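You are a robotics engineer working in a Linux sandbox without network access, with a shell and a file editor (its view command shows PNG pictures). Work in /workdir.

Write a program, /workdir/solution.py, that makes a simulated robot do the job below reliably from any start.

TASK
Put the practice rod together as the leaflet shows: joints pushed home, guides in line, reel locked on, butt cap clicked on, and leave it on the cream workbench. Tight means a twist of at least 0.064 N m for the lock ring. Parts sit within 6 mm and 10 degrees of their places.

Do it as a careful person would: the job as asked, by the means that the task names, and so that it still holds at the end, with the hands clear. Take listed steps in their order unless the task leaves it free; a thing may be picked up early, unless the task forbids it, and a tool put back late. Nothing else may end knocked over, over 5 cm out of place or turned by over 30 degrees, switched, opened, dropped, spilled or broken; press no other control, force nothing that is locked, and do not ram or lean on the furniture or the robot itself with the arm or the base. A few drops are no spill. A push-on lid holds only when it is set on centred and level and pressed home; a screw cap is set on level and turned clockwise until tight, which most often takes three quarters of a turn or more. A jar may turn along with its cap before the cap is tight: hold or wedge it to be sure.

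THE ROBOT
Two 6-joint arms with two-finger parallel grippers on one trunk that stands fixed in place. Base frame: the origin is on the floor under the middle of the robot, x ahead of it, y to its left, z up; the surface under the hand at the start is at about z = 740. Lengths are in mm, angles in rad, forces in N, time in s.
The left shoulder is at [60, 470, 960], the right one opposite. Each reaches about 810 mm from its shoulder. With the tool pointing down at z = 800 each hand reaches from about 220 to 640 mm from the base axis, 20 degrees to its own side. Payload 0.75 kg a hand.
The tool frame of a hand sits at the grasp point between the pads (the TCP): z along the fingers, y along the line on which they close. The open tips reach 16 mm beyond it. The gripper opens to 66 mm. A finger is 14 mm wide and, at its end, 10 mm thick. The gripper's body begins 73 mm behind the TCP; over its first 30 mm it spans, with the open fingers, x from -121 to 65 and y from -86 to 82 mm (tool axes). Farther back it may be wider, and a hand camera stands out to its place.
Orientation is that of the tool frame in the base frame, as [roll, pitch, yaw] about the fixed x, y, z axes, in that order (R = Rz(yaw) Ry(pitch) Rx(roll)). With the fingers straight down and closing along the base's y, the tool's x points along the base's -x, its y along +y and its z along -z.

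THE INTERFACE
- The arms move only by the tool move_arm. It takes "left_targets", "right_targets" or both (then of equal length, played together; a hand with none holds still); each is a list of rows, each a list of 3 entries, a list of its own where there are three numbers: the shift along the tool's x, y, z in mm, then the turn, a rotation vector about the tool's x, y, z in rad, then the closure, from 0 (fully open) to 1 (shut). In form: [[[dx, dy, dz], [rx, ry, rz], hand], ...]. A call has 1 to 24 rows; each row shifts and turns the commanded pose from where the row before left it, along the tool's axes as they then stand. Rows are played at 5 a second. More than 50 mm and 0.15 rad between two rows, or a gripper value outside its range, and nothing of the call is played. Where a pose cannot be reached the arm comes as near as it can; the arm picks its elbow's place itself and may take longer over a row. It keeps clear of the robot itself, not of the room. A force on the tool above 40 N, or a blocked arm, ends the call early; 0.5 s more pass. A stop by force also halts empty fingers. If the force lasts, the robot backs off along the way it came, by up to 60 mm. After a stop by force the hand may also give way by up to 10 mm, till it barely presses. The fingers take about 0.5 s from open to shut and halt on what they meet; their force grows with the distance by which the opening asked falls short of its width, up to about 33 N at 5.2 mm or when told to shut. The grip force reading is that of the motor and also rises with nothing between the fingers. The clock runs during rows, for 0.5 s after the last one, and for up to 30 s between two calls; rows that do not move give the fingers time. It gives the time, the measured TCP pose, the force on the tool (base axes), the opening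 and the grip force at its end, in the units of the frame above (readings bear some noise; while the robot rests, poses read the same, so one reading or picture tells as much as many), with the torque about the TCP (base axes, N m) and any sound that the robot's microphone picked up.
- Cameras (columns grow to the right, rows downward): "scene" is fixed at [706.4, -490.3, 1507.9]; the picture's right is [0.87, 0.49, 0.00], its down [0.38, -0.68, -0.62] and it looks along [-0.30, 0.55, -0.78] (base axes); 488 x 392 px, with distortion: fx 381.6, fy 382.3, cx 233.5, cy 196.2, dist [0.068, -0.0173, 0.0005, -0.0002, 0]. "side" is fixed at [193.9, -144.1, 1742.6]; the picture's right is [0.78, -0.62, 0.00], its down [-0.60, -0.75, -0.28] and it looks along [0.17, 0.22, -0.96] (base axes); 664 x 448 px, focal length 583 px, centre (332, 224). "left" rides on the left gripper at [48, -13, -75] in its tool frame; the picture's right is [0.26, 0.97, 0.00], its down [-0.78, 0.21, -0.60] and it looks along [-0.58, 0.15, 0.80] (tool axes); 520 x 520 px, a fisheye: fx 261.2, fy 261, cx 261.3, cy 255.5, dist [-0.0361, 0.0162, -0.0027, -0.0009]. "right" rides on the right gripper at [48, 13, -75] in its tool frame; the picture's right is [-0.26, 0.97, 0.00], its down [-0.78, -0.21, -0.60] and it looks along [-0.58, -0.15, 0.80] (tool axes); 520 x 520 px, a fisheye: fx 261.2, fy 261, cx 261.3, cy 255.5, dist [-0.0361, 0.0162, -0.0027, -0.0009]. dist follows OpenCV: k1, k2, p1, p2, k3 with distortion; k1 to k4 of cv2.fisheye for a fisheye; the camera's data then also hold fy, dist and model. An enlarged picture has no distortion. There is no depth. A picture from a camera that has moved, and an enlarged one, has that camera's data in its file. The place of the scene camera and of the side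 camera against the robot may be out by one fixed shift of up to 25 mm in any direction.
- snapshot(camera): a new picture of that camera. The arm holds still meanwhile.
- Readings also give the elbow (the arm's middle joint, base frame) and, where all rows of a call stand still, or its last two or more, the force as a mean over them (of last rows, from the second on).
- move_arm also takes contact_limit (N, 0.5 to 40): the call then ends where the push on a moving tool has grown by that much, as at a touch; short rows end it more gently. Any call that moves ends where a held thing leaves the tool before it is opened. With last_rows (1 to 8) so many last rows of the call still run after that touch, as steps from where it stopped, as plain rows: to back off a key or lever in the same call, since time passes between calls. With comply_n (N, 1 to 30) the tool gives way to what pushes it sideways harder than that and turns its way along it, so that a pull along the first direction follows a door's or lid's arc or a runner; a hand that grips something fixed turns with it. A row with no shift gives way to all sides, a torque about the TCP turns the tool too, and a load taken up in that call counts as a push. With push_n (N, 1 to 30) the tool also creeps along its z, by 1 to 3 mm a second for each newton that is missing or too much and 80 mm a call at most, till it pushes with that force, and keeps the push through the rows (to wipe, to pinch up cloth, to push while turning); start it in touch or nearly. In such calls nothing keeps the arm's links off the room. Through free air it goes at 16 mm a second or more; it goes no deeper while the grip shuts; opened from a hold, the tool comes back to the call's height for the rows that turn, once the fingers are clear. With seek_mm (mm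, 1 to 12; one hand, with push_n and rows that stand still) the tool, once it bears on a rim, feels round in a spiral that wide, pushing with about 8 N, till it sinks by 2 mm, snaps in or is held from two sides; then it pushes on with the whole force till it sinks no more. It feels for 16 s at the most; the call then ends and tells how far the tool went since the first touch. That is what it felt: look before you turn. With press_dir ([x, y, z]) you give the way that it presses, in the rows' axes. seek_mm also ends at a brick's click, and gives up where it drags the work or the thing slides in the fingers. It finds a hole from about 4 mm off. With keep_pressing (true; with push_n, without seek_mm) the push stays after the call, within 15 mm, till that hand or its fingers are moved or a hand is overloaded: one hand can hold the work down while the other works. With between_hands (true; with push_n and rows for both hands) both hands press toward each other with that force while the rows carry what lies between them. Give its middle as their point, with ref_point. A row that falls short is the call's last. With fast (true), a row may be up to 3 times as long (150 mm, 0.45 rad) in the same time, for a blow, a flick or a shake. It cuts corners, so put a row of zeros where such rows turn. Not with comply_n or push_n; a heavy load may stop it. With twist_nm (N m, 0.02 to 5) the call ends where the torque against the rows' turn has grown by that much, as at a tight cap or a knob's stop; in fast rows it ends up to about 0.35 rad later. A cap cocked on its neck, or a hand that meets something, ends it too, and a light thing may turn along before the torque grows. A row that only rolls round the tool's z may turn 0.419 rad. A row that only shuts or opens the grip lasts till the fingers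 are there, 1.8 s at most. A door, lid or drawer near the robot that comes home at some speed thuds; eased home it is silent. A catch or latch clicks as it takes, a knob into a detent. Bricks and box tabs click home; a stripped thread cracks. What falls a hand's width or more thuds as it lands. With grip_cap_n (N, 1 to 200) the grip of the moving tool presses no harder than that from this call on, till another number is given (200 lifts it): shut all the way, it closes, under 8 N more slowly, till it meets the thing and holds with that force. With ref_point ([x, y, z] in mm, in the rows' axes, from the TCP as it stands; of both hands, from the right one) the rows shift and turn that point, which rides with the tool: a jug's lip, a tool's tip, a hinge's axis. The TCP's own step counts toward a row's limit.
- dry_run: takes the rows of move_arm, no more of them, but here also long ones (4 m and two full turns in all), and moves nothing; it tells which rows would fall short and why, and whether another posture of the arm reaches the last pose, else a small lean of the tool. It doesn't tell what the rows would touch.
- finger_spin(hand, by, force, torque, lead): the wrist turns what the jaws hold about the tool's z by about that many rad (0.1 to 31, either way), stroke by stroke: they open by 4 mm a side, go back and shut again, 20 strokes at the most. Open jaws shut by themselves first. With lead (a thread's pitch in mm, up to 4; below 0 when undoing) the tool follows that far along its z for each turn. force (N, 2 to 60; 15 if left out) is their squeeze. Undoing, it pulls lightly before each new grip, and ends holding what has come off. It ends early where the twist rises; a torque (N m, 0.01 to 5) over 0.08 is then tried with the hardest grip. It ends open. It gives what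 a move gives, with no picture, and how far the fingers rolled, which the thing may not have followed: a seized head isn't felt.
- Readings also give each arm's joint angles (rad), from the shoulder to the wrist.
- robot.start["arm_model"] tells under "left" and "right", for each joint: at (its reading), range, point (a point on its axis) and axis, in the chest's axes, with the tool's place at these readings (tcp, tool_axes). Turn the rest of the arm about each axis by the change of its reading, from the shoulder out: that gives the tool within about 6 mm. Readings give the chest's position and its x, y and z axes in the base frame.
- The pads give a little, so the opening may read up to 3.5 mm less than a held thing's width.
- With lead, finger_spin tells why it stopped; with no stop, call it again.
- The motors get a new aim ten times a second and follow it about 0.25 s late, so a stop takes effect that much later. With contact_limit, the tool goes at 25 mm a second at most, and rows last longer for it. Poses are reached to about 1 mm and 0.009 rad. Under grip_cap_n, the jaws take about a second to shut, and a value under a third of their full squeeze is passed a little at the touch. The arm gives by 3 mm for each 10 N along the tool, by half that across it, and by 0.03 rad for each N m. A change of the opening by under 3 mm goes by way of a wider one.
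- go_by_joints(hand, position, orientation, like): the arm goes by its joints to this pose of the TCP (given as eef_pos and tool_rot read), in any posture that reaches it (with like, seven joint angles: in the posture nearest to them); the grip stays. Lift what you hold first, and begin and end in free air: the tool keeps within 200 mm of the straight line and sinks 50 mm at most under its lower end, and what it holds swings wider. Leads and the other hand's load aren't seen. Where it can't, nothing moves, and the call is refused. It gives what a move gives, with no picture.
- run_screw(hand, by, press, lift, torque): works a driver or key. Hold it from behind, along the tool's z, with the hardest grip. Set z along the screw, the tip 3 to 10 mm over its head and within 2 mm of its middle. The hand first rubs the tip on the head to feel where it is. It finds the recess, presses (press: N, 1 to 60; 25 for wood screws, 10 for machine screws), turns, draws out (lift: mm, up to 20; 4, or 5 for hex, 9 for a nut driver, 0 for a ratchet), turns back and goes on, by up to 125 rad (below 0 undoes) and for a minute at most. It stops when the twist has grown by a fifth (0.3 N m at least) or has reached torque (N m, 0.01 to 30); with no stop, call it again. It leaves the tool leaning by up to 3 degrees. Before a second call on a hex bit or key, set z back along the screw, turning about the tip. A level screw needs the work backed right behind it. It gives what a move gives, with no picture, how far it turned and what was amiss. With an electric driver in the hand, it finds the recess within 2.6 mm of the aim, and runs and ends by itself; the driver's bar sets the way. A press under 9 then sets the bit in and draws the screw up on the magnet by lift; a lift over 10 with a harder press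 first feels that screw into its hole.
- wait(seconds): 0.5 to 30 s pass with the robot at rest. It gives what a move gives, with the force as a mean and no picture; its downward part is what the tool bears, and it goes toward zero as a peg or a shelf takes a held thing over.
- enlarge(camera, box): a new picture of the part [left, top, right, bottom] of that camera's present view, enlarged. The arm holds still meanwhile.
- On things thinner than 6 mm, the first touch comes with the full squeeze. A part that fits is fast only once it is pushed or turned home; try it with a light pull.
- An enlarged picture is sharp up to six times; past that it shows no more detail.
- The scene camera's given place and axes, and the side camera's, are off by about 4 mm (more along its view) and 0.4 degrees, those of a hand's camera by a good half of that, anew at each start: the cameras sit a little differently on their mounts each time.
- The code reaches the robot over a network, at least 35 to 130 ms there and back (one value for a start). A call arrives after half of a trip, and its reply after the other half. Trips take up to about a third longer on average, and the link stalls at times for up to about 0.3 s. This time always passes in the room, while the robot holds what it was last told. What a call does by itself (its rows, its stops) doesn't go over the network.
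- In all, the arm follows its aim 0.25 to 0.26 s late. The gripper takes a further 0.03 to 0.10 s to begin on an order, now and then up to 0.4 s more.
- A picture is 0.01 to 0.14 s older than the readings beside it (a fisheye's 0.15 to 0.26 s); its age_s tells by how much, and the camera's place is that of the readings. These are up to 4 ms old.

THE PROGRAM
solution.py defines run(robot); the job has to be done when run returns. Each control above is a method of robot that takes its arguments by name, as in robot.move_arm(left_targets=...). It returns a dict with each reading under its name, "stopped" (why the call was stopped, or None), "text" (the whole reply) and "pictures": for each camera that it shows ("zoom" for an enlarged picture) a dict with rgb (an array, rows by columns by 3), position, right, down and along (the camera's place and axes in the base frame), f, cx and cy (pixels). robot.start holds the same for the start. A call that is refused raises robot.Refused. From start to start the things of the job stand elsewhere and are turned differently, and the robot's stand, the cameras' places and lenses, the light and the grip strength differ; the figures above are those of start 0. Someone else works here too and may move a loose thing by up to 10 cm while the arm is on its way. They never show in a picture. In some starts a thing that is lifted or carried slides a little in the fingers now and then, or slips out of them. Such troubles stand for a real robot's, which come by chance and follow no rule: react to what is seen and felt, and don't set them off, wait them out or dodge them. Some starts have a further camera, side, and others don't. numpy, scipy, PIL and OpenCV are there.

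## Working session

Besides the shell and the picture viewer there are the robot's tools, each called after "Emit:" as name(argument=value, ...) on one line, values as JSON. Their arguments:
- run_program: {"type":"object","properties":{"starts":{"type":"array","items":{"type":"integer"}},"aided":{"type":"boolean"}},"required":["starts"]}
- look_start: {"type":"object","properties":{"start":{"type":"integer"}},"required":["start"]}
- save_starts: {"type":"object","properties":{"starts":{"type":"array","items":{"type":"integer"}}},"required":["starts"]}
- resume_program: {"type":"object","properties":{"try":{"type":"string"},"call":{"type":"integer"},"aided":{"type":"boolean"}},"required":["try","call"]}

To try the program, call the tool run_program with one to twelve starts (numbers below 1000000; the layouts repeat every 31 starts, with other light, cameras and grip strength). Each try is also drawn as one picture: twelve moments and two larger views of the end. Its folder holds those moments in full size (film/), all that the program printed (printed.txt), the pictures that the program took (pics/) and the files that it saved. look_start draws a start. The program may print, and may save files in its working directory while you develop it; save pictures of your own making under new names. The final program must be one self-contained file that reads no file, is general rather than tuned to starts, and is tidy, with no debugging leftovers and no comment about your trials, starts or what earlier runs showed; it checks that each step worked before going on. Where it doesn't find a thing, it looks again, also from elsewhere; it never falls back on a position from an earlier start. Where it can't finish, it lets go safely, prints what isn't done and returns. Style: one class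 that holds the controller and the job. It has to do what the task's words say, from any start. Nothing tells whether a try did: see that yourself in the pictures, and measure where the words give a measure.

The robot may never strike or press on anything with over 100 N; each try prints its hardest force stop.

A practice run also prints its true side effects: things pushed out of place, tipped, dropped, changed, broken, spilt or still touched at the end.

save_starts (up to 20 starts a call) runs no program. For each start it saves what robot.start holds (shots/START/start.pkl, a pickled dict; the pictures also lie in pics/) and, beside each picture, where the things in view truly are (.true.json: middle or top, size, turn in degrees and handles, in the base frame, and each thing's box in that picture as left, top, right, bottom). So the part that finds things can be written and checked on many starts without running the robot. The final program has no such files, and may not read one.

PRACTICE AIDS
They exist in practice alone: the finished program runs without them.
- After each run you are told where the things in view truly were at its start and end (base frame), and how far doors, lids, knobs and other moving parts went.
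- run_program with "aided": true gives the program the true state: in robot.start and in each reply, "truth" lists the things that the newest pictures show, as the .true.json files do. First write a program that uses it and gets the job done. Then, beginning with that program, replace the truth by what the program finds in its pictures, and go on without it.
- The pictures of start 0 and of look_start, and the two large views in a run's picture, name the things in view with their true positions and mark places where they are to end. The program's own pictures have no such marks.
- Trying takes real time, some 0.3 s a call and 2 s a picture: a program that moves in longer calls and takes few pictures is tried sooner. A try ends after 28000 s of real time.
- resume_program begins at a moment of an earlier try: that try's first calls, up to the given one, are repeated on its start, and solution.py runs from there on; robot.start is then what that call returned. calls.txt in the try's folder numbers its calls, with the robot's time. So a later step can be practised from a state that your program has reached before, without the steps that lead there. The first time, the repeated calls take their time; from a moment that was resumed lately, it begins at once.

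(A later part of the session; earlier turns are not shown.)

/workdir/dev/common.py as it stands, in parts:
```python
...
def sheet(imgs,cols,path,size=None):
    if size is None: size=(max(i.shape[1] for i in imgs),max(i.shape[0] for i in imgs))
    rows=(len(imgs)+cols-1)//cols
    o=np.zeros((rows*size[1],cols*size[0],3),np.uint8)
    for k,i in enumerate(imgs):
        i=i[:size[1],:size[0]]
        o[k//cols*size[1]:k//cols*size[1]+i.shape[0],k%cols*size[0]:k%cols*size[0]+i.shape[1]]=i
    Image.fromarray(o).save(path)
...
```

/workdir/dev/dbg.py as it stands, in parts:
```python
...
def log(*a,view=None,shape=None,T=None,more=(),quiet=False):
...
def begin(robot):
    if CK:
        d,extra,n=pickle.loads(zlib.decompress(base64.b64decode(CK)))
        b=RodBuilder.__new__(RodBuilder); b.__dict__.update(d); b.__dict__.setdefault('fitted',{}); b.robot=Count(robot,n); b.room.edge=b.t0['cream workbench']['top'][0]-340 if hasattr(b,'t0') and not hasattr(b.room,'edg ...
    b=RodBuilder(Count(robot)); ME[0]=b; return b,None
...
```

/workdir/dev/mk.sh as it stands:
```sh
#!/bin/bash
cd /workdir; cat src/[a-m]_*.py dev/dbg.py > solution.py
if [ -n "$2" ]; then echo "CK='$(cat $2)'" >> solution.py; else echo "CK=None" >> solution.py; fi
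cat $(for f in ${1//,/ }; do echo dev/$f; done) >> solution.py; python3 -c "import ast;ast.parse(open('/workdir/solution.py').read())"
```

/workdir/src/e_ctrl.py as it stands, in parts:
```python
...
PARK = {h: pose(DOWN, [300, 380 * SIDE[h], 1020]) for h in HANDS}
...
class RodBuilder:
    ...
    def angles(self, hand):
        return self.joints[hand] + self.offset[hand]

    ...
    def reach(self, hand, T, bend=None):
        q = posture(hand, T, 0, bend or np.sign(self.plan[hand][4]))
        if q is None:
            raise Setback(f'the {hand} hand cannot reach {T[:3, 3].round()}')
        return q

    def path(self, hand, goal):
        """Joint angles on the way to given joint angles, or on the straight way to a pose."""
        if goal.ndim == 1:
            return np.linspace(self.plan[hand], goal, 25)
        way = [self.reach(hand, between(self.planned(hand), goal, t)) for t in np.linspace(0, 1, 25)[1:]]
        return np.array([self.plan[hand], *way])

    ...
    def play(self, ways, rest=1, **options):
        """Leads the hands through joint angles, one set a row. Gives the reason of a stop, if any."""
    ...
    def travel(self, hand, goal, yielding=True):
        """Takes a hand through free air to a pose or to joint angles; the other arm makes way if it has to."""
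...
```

Emit:
run_program(starts=[3,4,8,11,22,23,25,28], aided=true)

```text
start 3: the program ran to its end; ended at 568 s after 393 calls; force stops 0; side effects: practice butt is still touched; practice reel is still touched; picture: runs/037_start3/film.png
truly, at the start (base frame, mm): cream workbench top [575.0, 30.0, 740.0], turned -90.0 degrees; red-banded rod section middle [509.0, 208.0, 764.0], turned -78.0 degrees; yellow-banded rod section middle [449.0, 196.0, 764.0], turned 97.0 degrees; green-banded rod section middle [575.0, 216.0, 765.0], turned -81.0 degrees; blue-banded rod section middle [479.0, 201.0, 758.0], turned 9.0 degrees; white-banded rod section middle [554.0, 213.0, 766.0], turned 100.0 degrees; cork-gripped butt section middle [576.0, -197.0, 766.0], turned -85.0 degrees; small fly reel middle [407.0, 23.0, 758.0], turned 171.0 degrees; lock ring middle [469.0, -116.0, 748.0], turned -176.0 degrees; butt cap middle [473.0, -227.0, 750.0], turned -73.0 degrees; blue small fly reel spool middle [402.0, 19.0, 775.0], turned to 0.0 degrees (shut 0.0, open 360.0); section rest middle [512.0, 206.0, 754.0], turned -81.0 degrees; grip rest middle [575.0, -187.0, 752.0], turned -86.0 degrees; leaflet middle [755.0, 12.0, 873.0], turned -83.0 degrees
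truly, at the end (base frame, mm): cream workbench top [575.0, 30.0, 740.0], turned -90.0 degrees; red-banded rod section middle [350.0, 125.0, 1938.0], turned 107.0 degrees; yellow-banded rod section middle [359.0, 117.0, 1760.0], turned 107.0 degrees; green-banded rod section middle [367.0, 109.0, 1584.0], turned 108.0 degrees; blue-banded rod section middle [373.0, 101.0, 1409.0], turned 104.0 degrees; white-banded rod section middle [381.0, 93.0, 1233.0], turned 104.0 degrees; cork-gripped butt section middle [399.0, 86.0, 1019.0], turned 104.0 degrees; small fly reel middle [482.0, -84.0, 858.0], turned 29.0 degrees; lock ring middle [469.0, -116.0, 748.0], turned -176.0 degrees; butt cap middle [473.0, -227.0, 750.0], turned -73.0 degrees; blue small fly reel spool middle [468.0, -90.0, 867.0], turned to -0.6 degrees (shut 0.0, open 360.0); blue small fly reel drag knob middle [485.0, -80.0, 842.0], turned to 0.0 degrees (shut 0.0, open 300.0); grip rest middle [573.0, -190.0, 752.0], turned -85.0 degrees; leaflet middle [755.0, 12.0, 873.0], turned -83.0 degrees; section rest middle [504.0, 206.0, 754.0], turned -80.0 degrees
truly, parts that move: blue small fly reel spool turns from 0 (shut) to 360 (open) degrees: 0 at the start, 0 to 0 on the way, 0 at the end; blue small fly reel drag knob turns from 0 (shut) to 300 (open) degrees: 0 at the start, 0 to 0 on the way, 0 at the end; blue small fly reel spool turns from 0 (shut) to 360 (open) degrees: -0 at the start, -0 to -0 on the way, -0 at the end; blue small fly reel drag knob turns from 0 (shut) to 300 (open) degrees: 0 at the start, 0 to 0 on the way, 0 at the end; blue small fly reel spool turns from 0 (shut) to 360 (open) degrees: 0 at the start, 0 to 0 on the way, 0 at the end; blue small fly reel drag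 knob turns from 0 (shut) to 300 (open) degrees: 0 at the start, 0 to 0 on the way, 0 at the end; blue small fly reel spool turns from 0 (shut) to 360 (open) degrees: 0 at the start, 0 to 0 on the way, 0 at the end; blue small fly reel drag knob turns from 0 (shut) to 300 (open) degrees: 0 at the start, 0 to 0 on the way, 0 at the end
CRASH Refused('it found no way there; nothing moved')

start 4: the program ran to its end; ended at 103 s after 43 calls; force stops 0; side effects: practice tip is still touched; picture: runs/037_start4/film.png
truly, at the start (base frame, mm): cream workbench top [525.0, 30.0, 740.0], turned -90.0 degrees; red-banded rod section middle [401.0, 310.0, 764.0], turned -95.0 degrees; yellow-banded rod section middle [340.0, 316.0, 764.0], turned 80.0 degrees; green-banded rod section middle [467.0, 298.0, 765.0], turned -98.0 degrees; blue-banded rod section middle [370.0, 312.0, 758.0], turned -8.0 degrees; white-banded rod section middle [445.0, 301.0, 766.0], turned 83.0 degrees; cork-gripped butt section middle [551.0, -153.0, 766.0], turned -94.0 degrees; small fly reel middle [382.0, -2.0, 758.0], turned -177.0 degrees; lock ring middle [411.0, -102.0, 748.0], turned -175.0 degrees; butt cap middle [335.0, -197.0, 750.0], turned 73.0 degrees; blue small fly reel spool middle [378.0, -7.0, 775.0], turned to 0.0 degrees (shut 0.0, open 360.0); blue small fly reel drag knob middle [377.0, -6.0, 743.0], turned to 0.0 degrees (shut 0.0, open 300.0); section rest middle [404.0, 307.0, 754.0], turned -98.0 degrees; grip rest middle [552.0, -143.0, 752.0], turned -94.0 degrees
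truly, at the end (base frame, mm): cream workbench top [525.0, 30.0, 740.0], turned -90.0 degrees; red-banded rod section middle [539.0, 240.0, 887.0], turned -18.0 degrees; yellow-banded rod section middle [340.0, 316.0, 764.0], turned 80.0 degrees; green-banded rod section middle [467.0, 298.0, 765.0], turned -98.0 degrees; blue-banded rod section middle [370.0, 312.0, 758.0], turned -8.0 degrees; white-banded rod section middle [445.0, 301.0, 766.0], turned 83.0 degrees; cork-gripped butt section middle [551.0, -153.0, 766.0], turned -94.0 degrees; small fly reel middle [382.0, -2.0, 758.0], turned -177.0 degrees; lock ring middle [411.0, -102.0, 748.0], turned -175.0 degrees; butt cap middle [335.0, -197.0, 750.0], turned 73.0 degrees; section rest middle [404.0, 307.0, 754.0], turned -98.0 degrees; leaflet middle [727.0, 46.0, 873.0], turned -82.0 degrees; blue small fly reel spool middle [378.0, -7.0, 775.0], turned to 0.0 degrees (shut 0.0, open 360.0); grip rest middle [552.0, -143.0, 752.0], turned -94.0 degrees
truly, parts that move: blue small fly reel spool turns from 0 (shut) to 360 (open) degrees: 0 at the start, 0 to 0 on the way, 0 at the end; blue small fly reel drag knob turns from 0 (shut) to 300 (open) degrees: 0 at the start, 0 to 0 on the way, 0 at the end
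CRASH Refused('it found no way there; nothing moved')

start 8: the program ran to its end; ended at 705 s after 504 calls; force stops 0; side effects: practice butt is still touched; practice reel is still touched; practice tip does not stay where it was left; practice third does not stay where it was left; practice second does not stay where it was left; practice fourth does not stay where it was left; picture: runs/037_start8/film.png
truly, at the start (base frame, mm): cream workbench top [575.0, -70.0, 740.0], turned -90.0 degrees; red-banded rod section middle [475.0, 183.0, 764.0], turned -87.0 degrees; yellow-banded rod section middle [414.0, 180.0, 764.0], turned 89.0 degrees; green-banded rod section middle [542.0, 181.0, 765.0], turned -90.0 degrees; blue-banded rod section middle [444.0, 180.0, 758.0], turned 1.0 degrees; white-banded rod section middle [520.0, 181.0, 766.0], turned 92.0 degrees; cork-gripped butt section middle [592.0, -268.0, 766.0], turned -88.0 degrees; small fly reel middle [571.0, -34.0, 758.0], turned 155.0 degrees; lock ring middle [425.0, -175.0, 748.0], turned -107.0 degrees; butt cap middle [386.0, -334.0, 750.0], turned 74.0 degrees; section rest middle [478.0, 181.0, 754.0], turned -89.0 degrees; blue small fly reel spool middle [564.0, -37.0, 775.0], turned to 0.0 degrees (shut 0.0, open 360.0); grip rest middle [592.0, -258.0, 752.0], turned -88.0 degrees; leaflet middle [744.0, -24.0, 873.0], turned -93.0 degrees
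truly, at the end (base frame, mm): cream workbench top [575.0, -70.0, 740.0], turned -90.0 degrees; red-banded rod section middle [215.0, 893.0, 1488.0], turned 44.0 degrees; yellow-banded rod section middle [253.0, 737.0, 1412.0], turned 43.0 degrees; green-banded rod section middle [291.0, 582.0, 1336.0], turned 43.0 degrees; blue-banded rod section middle [328.0, 428.0, 1259.0], turned 42.0 degrees; white-banded rod section middle [366.0, 274.0, 1183.0], turned 43.0 degrees; cork-gripped butt section middle [418.0, 87.0, 1088.0], turned 64.0 degrees; small fly reel middle [392.0, 18.0, 1035.0], turned 61.0 degrees; lock ring middle [443.0, -12.0, 1032.0], turned -30.0 degrees; butt cap middle [386.0, -334.0, 750.0], turned 74.0 degrees; blue small fly reel spool middle [382.0, 7.0, 1045.0], turned to 2.0 degrees (shut 0.0, open 360.0); blue small fly reel drag knob middle [391.0, 26.0, 1021.0], turned to 0.1 degrees (shut 0.0, open 300.0); section rest middle [474.0, 181.0, 754.0], turned -90.0 degrees; leaflet middle [744.0, -24.0, 873.0], turned -93.0 degrees; grip rest middle [589.0, -260.0, 752.0], turned -88.0 degrees
truly, parts that move: blue small fly reel spool turns from 0 (shut) to 360 (open) degrees: 0 at the start, 0 to 0 on the way, 0 at the end; blue small fly reel drag knob turns from 0 (shut) to 300 (open) degrees: 0 at the start, 0 to 0 on the way, 0 at the end; blue small fly reel spool turns from 0 (shut) to 360 (open) degrees: -0 at the start, -0 to -0 on the way, -0 at the end; blue small fly reel drag knob turns from 0 (shut) to 300 (open) degrees: 0 at the start, 0 to 0 on the way, 0 at the end; blue small fly reel spool turns from 0 (shut) to 360 (open) degrees: -0 at the start, -0 to -0 on the way, -0 at the end; blue small fly reel drag knob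 turns from 0 (shut) to 300 (open) degrees: 0.1 at the start, 0.1 to 0.1 on the way, 0.1 at the end; blue small fly reel spool turns from 0 (shut) to 360 (open) degrees: 0 at the start, 0 to 0 on the way, 0 at the end; blue small fly reel drag knob turns from 0 (shut) to 300 (open) degrees: 0.1 at the start, 0.1 to 0.1 on the way, 0.1 at the end
CRASH Setback('the ring is not seen on the rod')

start 11: the program ran to its end; ended at 288 s after 178 calls; force stops 0; side effects: practice third is still touched; practice fourth is still touched; picture: runs/037_start11/film.png
truly, at the start (base frame, mm): cream workbench top [575.0, 30.0, 740.0], turned -90.0 degrees; red-banded rod section middle [474.0, 169.0, 764.0], turned -74.0 degrees; yellow-banded rod section middle [415.0, 152.0, 764.0], turned 102.0 degrees; green-banded rod section middle [540.0, 182.0, 765.0], turned -77.0 degrees; blue-banded rod section middle [445.0, 159.0, 758.0], turned 13.0 degrees; white-banded rod section middle [518.0, 177.0, 766.0], turned 104.0 degrees; cork-gripped butt section middle [585.0, -180.0, 766.0], turned -90.0 degrees; small fly reel middle [446.0, -6.0, 758.0], turned 146.0 degrees; lock ring middle [480.0, -94.0, 748.0], turned 178.0 degrees; butt cap middle [521.0, -318.0, 750.0], turned 134.0 degrees; section rest middle [478.0, 167.0, 754.0], turned -77.0 degrees; blue small fly reel spool middle [440.0, -8.0, 775.0], turned to 0.0 degrees (shut 0.0, open 360.0); leaflet middle [758.0, 88.0, 873.0], turned -81.0 degrees; grip rest middle [585.0, -170.0, 752.0], turned -90.0 degrees
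truly, at the end (base frame, mm): cream workbench top [575.0, 30.0, 740.0], turned -90.0 degrees; red-banded rod section middle [503.0, 18.0, 1339.0], turned 79.0 degrees; yellow-banded rod section middle [466.0, 5.0, 1165.0], turned 80.0 degrees; green-banded rod section middle [431.0, -7.0, 993.0], turned 80.0 degrees; blue-banded rod section middle [443.0, 161.0, 848.0], turned 13.0 degrees; white-banded rod section middle [518.0, 177.0, 766.0], turned 104.0 degrees; cork-gripped butt section middle [585.0, -180.0, 766.0], turned -90.0 degrees; small fly reel middle [446.0, -6.0, 758.0], turned 146.0 degrees; lock ring middle [480.0, -94.0, 748.0], turned 178.0 degrees; butt cap middle [521.0, -318.0, 750.0], turned 134.0 degrees; section rest middle [478.0, 167.0, 754.0], turned -77.0 degrees; blue small fly reel spool middle [440.0, -8.0, 775.0], turned to 0.0 degrees (shut 0.0, open 360.0); grip rest middle [585.0, -170.0, 752.0], turned -90.0 degrees; leaflet middle [758.0, 88.0, 873.0], turned -81.0 degrees
truly, parts that move: blue small fly reel spool turns from 0 (shut) to 360 (open) degrees: 0 at the start, 0 to 0 on the way, 0 at the end; blue small fly reel drag knob turns from 0 (shut) to 300 (open) degrees: 0 at the start, 0 to 0 on the way, 0 at the end
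CRASH Refused('it found no way there; nothing moved')

start 22: the program ran to its end; ended at 441 s after 298 calls; force stops 0; side effects: practice fourth is still touched; picture: runs/037_start22/film.png
truly, at the start (base frame, mm): cream workbench top [525.0, -70.0, 740.0], turned -90.0 degrees; red-banded rod section middle [452.0, 100.0, 764.0], turned -87.0 degrees; yellow-banded rod section middle [391.0, 98.0, 764.0], turned 88.0 degrees; green-banded rod section middle [519.0, 98.0, 765.0], turned -91.0 degrees; blue-banded rod section middle [421.0, 98.0, 758.0], turned 0.0 degrees; white-banded rod section middle [497.0, 98.0, 766.0], turned 91.0 degrees; cork-gripped butt section middle [521.0, -255.0, 766.0], turned -86.0 degrees; small fly reel middle [364.0, -119.0, 758.0], turned 162.0 degrees; lock ring middle [299.0, -304.0, 748.0], turned 136.0 degrees; butt cap middle [345.0, -447.0, 750.0], turned -147.0 degrees; blue small fly reel spool middle [358.0, -122.0, 775.0], turned to 0.0 degrees (shut 0.0, open 360.0); section rest middle [455.0, 98.0, 754.0], turned -90.0 degrees; grip rest middle [520.0, -244.0, 752.0], turned -86.0 degrees; leaflet middle [703.0, -107.0, 873.0], turned -84.0 degrees
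truly, at the end (base frame, mm): cream workbench top [525.0, -70.0, 740.0], turned -90.0 degrees; red-banded rod section middle [225.0, 118.0, 1586.0], turned -173.0 degrees; yellow-banded rod section middle [299.0, 116.0, 1424.0], turned -172.0 degrees; green-banded rod section middle [372.0, 114.0, 1264.0], turned -173.0 degrees; blue-banded rod section middle [445.0, 110.0, 1104.0], turned -173.0 degrees; white-banded rod section middle [518.0, 108.0, 944.0], turned -173.0 degrees; cork-gripped butt section middle [521.0, -255.0, 766.0], turned -86.0 degrees; small fly reel middle [364.0, -119.0, 758.0], turned 162.0 degrees; lock ring middle [299.0, -304.0, 748.0], turned 136.0 degrees; butt cap middle [345.0, -447.0, 750.0], turned -147.0 degrees; section rest middle [457.0, 95.0, 754.0], turned -90.0 degrees; blue small fly reel spool middle [358.0, -122.0, 775.0], turned to 0.0 degrees (shut 0.0, open 360.0); leaflet middle [703.0, -107.0, 873.0], turned -84.0 degrees; grip rest middle [520.0, -244.0, 752.0], turned -86.0 degrees
truly, parts that move: blue small fly reel spool turns from 0 (shut) to 360 (open) degrees: 0 at the start, 0 to 0 on the way, 0 at the end; blue small fly reel drag knob turns from 0 (shut) to 300 (open) degrees: 0 at the start, 0 to 0 on the way, 0 at the end
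CRASH Refused('it found no way there; nothing moved')

start 23: the program ran to its end; ended at 103 s after 44 calls; force stops 0; side effects: practice tip is still touched; picture: runs/037_start23/film.png
truly, at the start (base frame, mm): cream workbench top [575.0, 30.0, 740.0], turned -90.0 degrees; red-banded rod section middle [472.0, 208.0, 764.0], turned -102.0 degrees; yellow-banded rod section middle [412.0, 221.0, 764.0], turned 74.0 degrees; green-banded rod section middle [536.0, 189.0, 765.0], turned -105.0 degrees; blue-banded rod section middle [441.0, 214.0, 758.0], turned -14.0 degrees; white-banded rod section middle [515.0, 195.0, 766.0], turned 77.0 degrees; cork-gripped butt section middle [580.0, -147.0, 766.0], turned -84.0 degrees; small fly reel middle [431.0, -11.0, 758.0], turned 162.0 degrees; lock ring middle [350.0, -213.0, 748.0], turned -66.0 degrees; butt cap middle [403.0, -91.0, 750.0], turned 115.0 degrees; blue small fly reel spool middle [425.0, -15.0, 775.0], turned to 0.0 degrees (shut 0.0, open 360.0); blue small fly reel drag knob middle [425.0, -13.0, 743.0], turned to 0.0 degrees (shut 0.0, open 300.0); section rest middle [474.0, 205.0, 754.0], turned -104.0 degrees; grip rest middle [579.0, -137.0, 752.0], turned -84.0 degrees; leaflet middle [759.0, 91.0, 873.0], turned -80.0 degrees
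truly, at the end (base frame, mm): cream workbench top [575.0, 30.0, 740.0], turned -90.0 degrees; red-banded rod section middle [614.0, 140.0, 900.0], turned -23.0 degrees; yellow-banded rod section middle [412.0, 221.0, 764.0], turned 74.0 degrees; green-banded rod section middle [536.0, 189.0, 765.0], turned -105.0 degrees; blue-banded rod section middle [441.0, 214.0, 758.0], turned -14.0 degrees; white-banded rod section middle [515.0, 195.0, 766.0], turned 77.0 degrees; cork-gripped butt section middle [580.0, -147.0, 766.0], turned -84.0 degrees; small fly reel middle [431.0, -11.0, 758.0], turned 162.0 degrees; lock ring middle [350.0, -213.0, 748.0], turned -66.0 degrees; butt cap middle [403.0, -91.0, 750.0], turned 115.0 degrees; leaflet middle [759.0, 91.0, 873.0], turned -80.0 degrees; section rest middle [474.0, 205.0, 754.0], turned -104.0 degrees; blue small fly reel spool middle [425.0, -15.0, 775.0], turned to 0.0 degrees (shut 0.0, open 360.0); grip rest middle [579.0, -137.0, 752.0], turned -84.0 degrees
truly, parts that move: blue small fly reel spool turns from 0 (shut) to 360 (open) degrees: 0 at the start, 0 to 0 on the way, 0 at the end; blue small fly reel drag knob turns from 0 (shut) to 300 (open) degrees: 0 at the start, 0 to 0 on the way, 0 at the end
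CRASH Refused('it found no way there; nothing moved')

start 25: the program ran to its end; ended at 701 s after 467 calls; force stops 0; side effects: practice butt is still touched; picture: runs/037_start25/film.png
truly, at the start (base frame, mm): cream workbench top [525.0, -20.0, 740.0], turned -90.0 degrees; red-banded rod section middle [392.0, 144.0, 764.0], turned -62.0 degrees; yellow-banded rod section middle [338.0, 115.0, 764.0], turned 114.0 degrees; green-banded rod section middle [454.0, 170.0, 765.0], turned -65.0 degrees; blue-banded rod section middle [365.0, 128.0, 758.0], turned 26.0 degrees; white-banded rod section middle [434.0, 161.0, 766.0], turned 117.0 degrees; cork-gripped butt section middle [509.0, -282.0, 766.0], turned -100.0 degrees; small fly reel middle [500.0, -62.0, 758.0], turned 154.0 degrees; lock ring middle [280.0, -83.0, 748.0], turned 2.0 degrees; butt cap middle [349.0, -51.0, 750.0], turned -46.0 degrees; blue small fly reel spool middle [493.0, -65.0, 775.0], turned to 0.0 degrees (shut 0.0, open 360.0); section rest middle [396.0, 143.0, 754.0], turned -64.0 degrees; grip rest middle [511.0, -272.0, 752.0], turned -100.0 degrees; leaflet middle [693.0, -26.0, 873.0], turned -93.0 degrees
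truly, at the end (base frame, mm): cream workbench top [525.0, -20.0, 740.0], turned -90.0 degrees; red-banded rod section middle [444.0, 941.0, 1308.0], turned -170.0 degrees; yellow-banded rod section middle [445.0, 771.0, 1257.0], turned -170.0 degrees; green-banded rod section middle [446.0, 602.0, 1207.0], turned -170.0 degrees; blue-banded rod section middle [448.0, 433.0, 1159.0], turned -171.0 degrees; white-banded rod section middle [450.0, 264.0, 1108.0], turned -170.0 degrees; cork-gripped butt section middle [447.0, 61.0, 1032.0], turned -161.0 degrees; small fly reel middle [480.0, -24.0, 1034.0], turned -161.0 degrees; lock ring middle [447.0, -48.0, 991.0], turned 146.0 degrees; butt cap middle [349.0, -51.0, 750.0], turned -46.0 degrees; blue small fly reel drag knob middle [474.0, -29.0, 1048.0], turned to 0.1 degrees (shut 0.0, open 300.0); blue small fly reel spool middle [497.0, -23.0, 1027.0], turned to -0.5 degrees (shut 0.0, open 360.0); leaflet middle [693.0, -26.0, 873.0], turned -93.0 degrees; section rest middle [396.0, 143.0, 754.0], turned -64.0 degrees; grip rest middle [505.0, -277.0, 752.0], turned -97.0 degrees
truly, parts that move: blue small fly reel spool turns from 0 (shut) to 360 (open) degrees: 0 at the start, 0 to 0 on the way, 0 at the end; blue small fly reel drag knob turns from 0 (shut) to 300 (open) degrees: 0 at the start, 0 to 0 on the way, 0 at the end; blue small fly reel spool turns from 0 (shut) to 360 (open) degrees: -0 at the start, -0 to -0 on the way, -0 at the end; blue small fly reel drag knob turns from 0 (shut) to 300 (open) degrees: -0 at the start, -0 to -0 on the way, -0 at the end; blue small fly reel spool turns from 0 (shut) to 360 (open) degrees: -0 at the start, -0 to -0 on the way, -0 at the end; blue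 small fly reel drag knob turns from 0 (shut) to 300 (open) degrees: -0 at the start, -0 to -0 on the way, -0 at the end; blue small fly reel spool turns from 0 (shut) to 360 (open) degrees: -0 at the start, -0 to -0 on the way, -0 at the end; blue small fly reel drag knob turns from 0 (shut) to 300 (open) degrees: 0.1 at the start, 0.1 to 0.1 on the way, 0.1 at the end
CRASH Setback('the ring is not seen on the rod')

start 28: the program ran to its end; ended at 164 s after 76 calls; force stops 0; side effects: practice tip is still touched; practice second is still touched; picture: runs/037_start28/film.png
truly, at the start (base frame, mm): cream workbench top [575.0, -20.0, 740.0], turned -90.0 degrees; red-banded rod section middle [455.0, 260.0, 764.0], turned -75.0 degrees; yellow-banded rod section middle [395.0, 245.0, 764.0], turned 100.0 degrees; green-banded rod section middle [520.0, 271.0, 765.0], turned -79.0 degrees; blue-banded rod section middle [425.0, 251.0, 758.0], turned 12.0 degrees; white-banded rod section middle [499.0, 267.0, 766.0], turned 103.0 degrees; cork-gripped butt section middle [549.0, -260.0, 766.0], turned -104.0 degrees; small fly reel middle [561.0, -30.0, 758.0], turned 175.0 degrees; lock ring middle [479.0, -57.0, 748.0], turned 176.0 degrees; butt cap middle [665.0, -327.0, 750.0], turned -149.0 degrees; section rest middle [458.0, 258.0, 754.0], turned -78.0 degrees; blue small fly reel spool middle [556.0, -35.0, 775.0], turned to 0.0 degrees (shut 0.0, open 360.0); grip rest middle [552.0, -250.0, 752.0], turned -104.0 degrees
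truly, at the end (base frame, mm): cream workbench top [575.0, -20.0, 740.0], turned -90.0 degrees; red-banded rod section middle [406.0, -10.0, 1201.0], turned 127.0 degrees; yellow-banded rod section middle [400.0, 11.0, 987.0], turned 108.0 degrees; green-banded rod section middle [520.0, 271.0, 765.0], turned -79.0 degrees; blue-banded rod section middle [425.0, 251.0, 758.0], turned 12.0 degrees; white-banded rod section middle [499.0, 267.0, 766.0], turned 103.0 degrees; cork-gripped butt section middle [549.0, -260.0, 766.0], turned -104.0 degrees; small fly reel middle [561.0, -30.0, 758.0], turned 175.0 degrees; lock ring middle [479.0, -57.0, 748.0], turned 176.0 degrees; butt cap middle [665.0, -327.0, 750.0], turned -149.0 degrees; blue small fly reel spool middle [556.0, -35.0, 775.0], turned to 0.0 degrees (shut 0.0, open 360.0); section rest middle [458.0, 258.0, 754.0], turned -78.0 degrees; grip rest middle [552.0, -250.0, 752.0], turned -104.0 degrees; leaflet middle [793.0, -38.0, 873.0], turned -92.0 degrees
truly, parts that move: blue small fly reel spool turns from 0 (shut) to 360 (open) degrees: 0 at the start, 0 to 0 on the way, 0 at the end
CRASH Setback('the left hand cannot reach [ 396.   17. 1017.]')
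```

```bash
cd /workdir; for s in 3 4 11 22 23 28; do echo == $s; grep -E " stage | bent |travel|making" runs/037_start$s/log.txt | tail -3 | sed -E 's/stage ([0-9.]+) \[[^]]*\]/stage \1/' | cut -c1-150; grep go_by runs/037_start$s/texts.txt | tail -1 | cut -c1-330; done; grep -hE "TROUBLE|STOP|MISSED|BLOCKED|thud|pop" runs/037_start*/log.txt | cut -c1-100; grep -h bent runs/037_start*/log.txt | cut -c1-100
```

```text
== 3
 563.9  travel right 3 [80. 51. 23. 54.]
    self.travel(worker, self.reach(worker, self.carried(holder) @ waiting, np.sign(staged[worker][4])), False)
  File "solution.py", line 892, in travel
276 go_by_joints {'hand': 'right', 'position': [502.6956904248897, 14.485981748063153, 1291.4749390952795], 'like': [0.9294860291627752, 0.3946970816330433, 0.0, 1.0138863930755326, -1.5470995614226761, 0.3309870399952691, 1.6167380388725194], 'orientation': [0.6901760704994234, 1.3814541982913462, 1.2939612445372806]} clock: 41
== 4
  99.2  travel left 2 [521.  63. 271. 111.]
    self.travel(giver, staged[giver])
  File "solution.py", line 892, in travel
== 11
 285.7  travel right 2 [ 75.  59. 102.  59.]
    self.travel(holder, staged[holder])
  File "solution.py", line 892, in travel
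72 go_by_joints {'hand': 'right', 'position': [605.5613277049926, -83.8767217631617, 1184.7367692736038], 'like': [0.7150694526359601, 0.42229043359291674, 0.0, 1.2081978883613111, 1.5007066670498463, -0.33848928698759057, -1.3722242289009556], 'orientation': [1.85691317805501, 1.453395704780808, 2.2323007944988364]} clock: 153.
== 22
 435.4  travel right 3 [73. 42. 53. 58.]
    self.travel(giver, staged[giver])
  File "solution.py", line 892, in travel
225 go_by_joints {'hand': 'right', 'position': [367.45010016637, -49.445516251099846, 890.3645349268675], 'like': [1.0334735989390997, 0.34764341235482143, 0.0, 2.0691131807972023, 0.7727076400842855, -0.3580680324009867, -0.6830596834406568], 'orientation': [-2.9798905493008214, 0.9981964942065207, -2.210149557715692]} clock: 3
== 23
  98.7  travel left 2 [440.  63. 304. 118.]
    self.travel(giver, staged[giver])
  File "solution.py", line 892, in travel
== 28
 140.5  stage 2.82 [-0.76  0.66  1.9  -2.64  1.35 -0.29] [ 1.26  0.59  0.9  -1.26  1.42  1.52]
 140.5  travel right 3 [ 88.  98. 108. 142.]
 153.2  travel left 3 [108.  64.  27.  40.]
 474.0  MISSED
 488.0  MISSED
 589.8  REEL BLOCKED
 153.3  bent right [ -3.07  29.71  18.8  -13.71   8.49  11.22] None
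 160.1  bent right [-2.45 42.88 14.09 -0.23  5.07 -2.03] None
 193.8  bent right [  5.71   3.31  -3.07 -11.51  -9.93   9.99] None
 237.2  bent left [ 3.38 42.62 -1.77  6.2   8.58 -3.97] None
 292.6  bent left [ -2.85   2.71  16.44   4.5   -3.42 -10.94] None
 350.3  bent right [ -3.47  22.36  -3.11  12.29  16.07 -16.94] None
 231.0  bent left [ 2.53  6.93 -2.16  0.08 12.2  -0.28] None
 276.8  bent left [-2.99  4.87 11.72 -7.05 -0.8   1.97] None
 334.0  bent right [-5.26 27.16 -2.21 -0.3   9.61  0.99] None
 419.8  bent right [ -4.94  48.14  17.13  -2.91 -10.39   3.16] None
 556.5  bent right [  5.21   9.81  -1.26  31.76   9.61 -29.01] None
 607.7  bent right [ -5.54  44.26  -3.5   12.89  -3.39 -21.47] None
 626.2  bent left [  4.15  45.91   2.09 -10.52   6.2    9.62] None
 210.4  bent left [ 2.14 21.43 -1.39  0.15  7.58  1.37] None
 265.6  bent left [ -3.41   5.11  17.2    7.23 -11.56 -12.57] None
 323.8  bent right [-5.06  1.86 -4.35 10.36 20.01 -7.42] None
 410.0  bent right [-2.49  6.3   4.11  4.1  -9.99 -3.74] None
 148.7  bent right [ -3.46  28.6   19.98 -21.34  13.29  20.35] None
 424.6  bent right [ -4.59   6.59   6.71 -12.4  -11.71  10.72] None
 554.5  bent right [ 2.39 49.84 -0.63  9.95  7.29 -7.78] None
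 620.5  bent right [ -3.29   4.36  18.78 -18.09  -9.71  12.43] None
```

```bash
cd /workdir; cat > dev/e23.py <<'E'
def main(robot):
    b,k=begin(robot)
    b.travel('right',b.reach('right',PARK['right']))
    for q3,q5,n in ((0,0,8),(-1.5,1.5,8),(1.4,-1.4,8),(-2.2,0.5,12),(0.7,2,6)):
        q=np.array([-.5,.2,1.3,q3,.42,q5])
        try: b.travel('left',q)
        except Exception as e: log('travel',repr(e)); continue
        for sg in (-1,1):
            e=q.copy(); e[4]=sg*.42; e[0]+=.1*(sg<0); e[3]+=.2*(sg<0)
            t=b.reply['clock']; r=b.play({'left':np.linspace(b.plan['left'],e,n)[1:]})
            log('cross',sg,r,b.angles('left'),(b.angles('left')-e)*1e3,b.reply['clock']-t)
E
dev/mk.sh e23.py
```

```text
(no output)
```

Emit:
run_program(starts=[4], aided=true)

```text
start 4: the program ran to its end; ended at 52 s after 17 calls; force stops 0; side effects: none; picture: runs/038_start4/film.png
truly, at the start (base frame, mm): cream workbench top [525.0, 30.0, 740.0], turned -90.0 degrees; red-banded rod section middle [401.0, 310.0, 764.0], turned -95.0 degrees; yellow-banded rod section middle [340.0, 316.0, 764.0], turned 80.0 degrees; green-banded rod section middle [467.0, 298.0, 765.0], turned -98.0 degrees; blue-banded rod section middle [370.0, 312.0, 758.0], turned -8.0 degrees; white-banded rod section middle [445.0, 301.0, 766.0], turned 83.0 degrees; cork-gripped butt section middle [551.0, -153.0, 766.0], turned -94.0 degrees; small fly reel middle [382.0, -2.0, 758.0], turned -177.0 degrees; lock ring middle [411.0, -102.0, 748.0], turned -175.0 degrees; butt cap middle [335.0, -197.0, 750.0], turned 73.0 degrees; blue small fly reel spool middle [378.0, -7.0, 775.0], turned to 0.0 degrees (shut 0.0, open 360.0); blue small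 fly reel drag knob middle [377.0, -6.0, 743.0], turned to 0.0 degrees (shut 0.0, open 300.0); section rest middle [404.0, 307.0, 754.0], turned -98.0 degrees; grip rest middle [552.0, -143.0, 752.0], turned -94.0 degrees
truly, at the end (base frame, mm): cream workbench top [525.0, 30.0, 740.0], turned -90.0 degrees; red-banded rod section middle [401.0, 310.0, 764.0], turned -95.0 degrees; yellow-banded rod section middle [340.0, 316.0, 764.0], turned 80.0 degrees; green-banded rod section middle [467.0, 298.0, 765.0], turned -98.0 degrees; blue-banded rod section middle [370.0, 312.0, 758.0], turned -8.0 degrees; white-banded rod section middle [445.0, 301.0, 766.0], turned 83.0 degrees; cork-gripped butt section middle [551.0, -153.0, 766.0], turned -94.0 degrees; small fly reel middle [382.0, -2.0, 758.0], turned -177.0 degrees; lock ring middle [411.0, -102.0, 748.0], turned -175.0 degrees; butt cap middle [335.0, -197.0, 750.0], turned 73.0 degrees; leaflet middle [727.0, 46.0, 873.0], turned -82.0 degrees; grip rest middle [552.0, -143.0, 752.0], turned -94.0 degrees
truly, parts that move: blue small fly reel spool turns from 0 (shut) to 360 (open) degrees: 0 at the start, 0 to 0 on the way, 0 at the end; blue small fly reel drag knob turns from 0 (shut) to 300 (open) degrees: 0 at the start, 0 to 0 on the way, 0 at the end
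```

```bash
cd /workdir; grep -vE "travel (l|r)" runs/038_start4/log.txt | cut -c1-200 | head -40
```

```text
   9.8  cross -1 None [-0.4   0.2   1.3   0.2  -0.42  0.01] [ 0.  2. -1.  2.  3. 10.] 2.20
  12.1  cross 1 None [-0.5   0.21  1.29  0.    0.43  0.01] [ 1.  6. -8.  2.  8.  5.] 2.30
  17.1  cross -1 None [-0.4   0.21  1.3  -1.29 -0.42  1.49] [-1.  6.  0. 10. -2. -6.] 2.20
  19.3  cross 1 None [-0.5   0.21  1.3  -1.49  0.41  1.5 ] [-3.  8. -1.  9. -8.  4.] 2.20
  25.7  cross -1 None [-0.4   0.21  1.3   1.6  -0.42 -1.4 ] [ 2.  6. -1.  2. -4.  0.] 2.20
  28.0  cross 1 None [-0.5   0.21  1.3   1.4   0.41 -1.42] [  1.   8.  -1.   0.  -5. -17.] 2.30
  36.0  cross -1 None [-0.4   0.21  1.29 -2.01 -0.42  0.52] [ -1.   8.  -7. -14.  -4.  17.] 3.00
  39.0  cross 1 None [-0.5   0.21  1.29 -2.2   0.41  0.5 ] [-1.  9. -5.  1. -8.  3.] 3.00
  49.9  cross -1 None [-0.4   0.21  1.3   0.89 -0.41  2.01] [ 0.  9. -3. -8.  8. 14.] 1.80
  51.8  cross 1 None [-0.5   0.21  1.3   0.71  0.42  1.99] [  1.  11.  -1.   7.   1. -10.] 1.90
```

```bash
cd /workdir; tail -32 runs/037_start28/log.txt | grep -vE "^ +[~^]|File" | cut -c1-170; for s in 8 25; do echo == $s; grep -E "^ *[0-9]" runs/037_start$s/log.txt | tail -12 | cut -c1-150; done
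```

```text
 140.5 [22] see left yellow 0.95 0.63 95 [-0.14  0.97 -0.41  0.01 -0.14  0.17]
 140.5     held at [78.35 -1.09 -0.07] dir [-0.92  0.   -0.38] g -89.79 w 3.10
 140.5  stage 2.82 [ 0.   -0.02  1.94 -0.21 -0.44 -0.15 -0.1 ] [-0.76  0.66  1.9  -2.64  1.35 -0.29] [ 1.26  0.59  0.9  -1.26  1.42  1.52]
 140.5  travel right 3 [ 88.  98. 108. 142.]
 153.2 [23] see right red 0.97 0.11 46 [-0.64  0.25 -1.16  0.08  0.12  0.01]
 153.2     held at [154.79  -0.4   -0.47] dir [ 0.97 -0.    0.23] g -154.41 w 3.40
 153.2  travel left 3 [108.  64.  27.  40.]
 161.9 [24] see left yellow 0.94 0.36 93 [ 0.14  0.22 -1.09  0.3  -0.07 -0.52]
 161.9     held at [77.24 -1.04  0.12] dir [-0.92  0.   -0.38] g -90.37 w 3.10
 163.9  relate [0.99 0.99 0.88 0.95] [94, 67, 54, 104]
 163.9     dot 0.63 0.93 -22.64 173.43
 163.9     dot 0.70 0.94 0.31 29.37
 163.9     joint [13.39  7.81  0.44] [22.51  1.07 -1.53]
 163.9  CRASH Traceback (most recent call last):
    try: main(robot)
    if 'butt' not in b.rod: joints(b)
    if i: b.join('right')
    self.line_up(holder, in_line(LENGTH + 4.5), 13 * X, lambda: self.sight_joint(holder), (4, 1.3, 1.3, 4, 3, 3))
    q = self.reach(worker, G)
    raise Setback(f'the {hand} hand cannot reach {T[:3, 3].round()}')
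<run_path>.Setback: the left hand cannot reach [ 396.   17. 1017.]

== 8
 691.7     roll -4.80 -2.55 False Mz -0.004
 691.7 [203]    ring 248.51 249.02 0.88 0.79 0.92
 691.7     off [-0.96  1.57  0.62 -0.49 -0.18  0.1 ]
 699.0     roll 4.80 2.23 False Mz -0.029
 699.0 [204] see left butt 0.63 0.36 516 [-2.32 -2.52  0.4  -0.43 -1.52 -1.94]
 699.0 [205] see left butt 0.57 0.41 464 [-0.73 -4.63 -2.22 -1.83  3.63  0.45]
 699.0 [206] see left butt 0.56 0.41 464 [-0.74 -4.66 -2.24 -1.84  3.64  0.42]
 699.0     held at [131.75  -3.77  -3.14] dir [0.96 0.01 0.27] g -51.64 w 24.10
 702.0 [207]    ring 247.88 247.88 0.72 0.00 0.00
 702.0     off [-33.18  11.56  13.94  -0.34   6.77 -12.2 ]
 705.1 [208]    ring? 0.00
 705.1  CRASH Traceback (most recent call last):
== 25
 683.2     off [ 0.46  0.02 -0.63 -0.62  0.04 -0.1 ]
 686.5     roll -4.80 -2.50 False Mz -0.031
 686.5 [178]    ring 248.52 248.56 0.91 0.89 0.93
 686.5     off [ 0.39  0.19 -0.56 -0.86 -0.22  0.63]
 693.9     roll 4.80 2.28 False Mz -0.035
 693.9 [179] see left butt 0.75 0.28 534 [-0.01  0.01 -0.02  0.03 -0.1   0.01]
 693.9     held at [139.83  -1.09  -1.16] dir [ 0.94 -0.01  0.34] g -47.47 w 24.30
 696.2 [180]    ring 247.42 247.42 1.00 0.00 0.00
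 696.2     off [ 1.32 -0.9  -1.23 -0.29 -0.19  0.54]
 700.9     roll -4.81 -2.50 False Mz 0.016
 700.9 [181]    ring? 0.00
 700.9  CRASH Traceback (most recent call last):
```

```bash
cd /workdir; python3 - <<'E'
import sys,glob; sys.path.insert(0,'/workdir/dev')
from common import *
ims=[cv2.imread(f'/workdir/runs/037_start{s}/d{i}.jpg')[...,::-1] for s,i in ((25,178),(25,179),(25,180),(25,181),(8,203),(8,204),(8,207),(8,208))]
sheet([cv2.resize(i,(440,440)) for i in ims],4,'/workdir/v/s1.png')
E
grep -E "^ *[0-9]" runs/037_start8/log.txt | tail -32 | head -21| cut -c1-150
```

```text
 662.1 [194]    ring 250.54 250.58 0.97 0.96 0.98
 662.1     off [-0.31  0.01 -3.19  0.12 -0.01  0.08]
 665.6     roll -3.06 -2.55 False Mz 0.023
 665.6 [195]    ring 250.58 250.57 0.89 0.82 0.93
 665.6     off [-0.77  0.28  0.63 -1.03 -0.26 -0.01]
 672.8     roll 4.80 2.22 False Mz -0.004
 672.8 [196] see left butt 0.54 0.45 501 [ 0.06 -0.18  0.13  0.03 -0.52 -0.26]
 672.8 [197] see left butt 0.54 0.45 500 [ 0.08 -0.13  0.13  0.04 -0.49 -0.23]
 672.8 [198] see left butt 0.48 0.46 454 [ 2.17 -1.79 -3.32 -1.4   5.72  2.87]
 672.8     held at [131.91  -3.4   -4.33] dir [0.96 0.02 0.28] g -51.40 w 24.10
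 675.9 [199]    ring 249.42 249.93 0.80 0.75 0.95
 675.9     off [-0.49  0.48 -0.   -1.87 -0.46 -0.03]
 679.3     roll -4.80 -2.56 False Mz 0.023
 679.3 [200]    ring 249.93 249.87 0.89 0.83 0.93
 679.3     off [-1.36  0.9  -0.38 -1.18 -0.51  0.35]
 686.5     roll 4.80 2.22 False Mz -0.015
 686.5 [201] see left butt 0.73 0.30 491 [3.27 2.33 0.21 1.38 1.66 2.04]
 686.5     held at [133.29  -1.44  -1.11] dir [0.97 0.01 0.25] g -49.58 w 24.10
 688.5 [202]    ring 248.73 248.51 0.87 0.80 0.96
 688.5     off [-0.39  1.65  0.36 -1.24 -0.2  -0.22]
 691.7     roll -4.80 -2.55 False Mz -0.004
```

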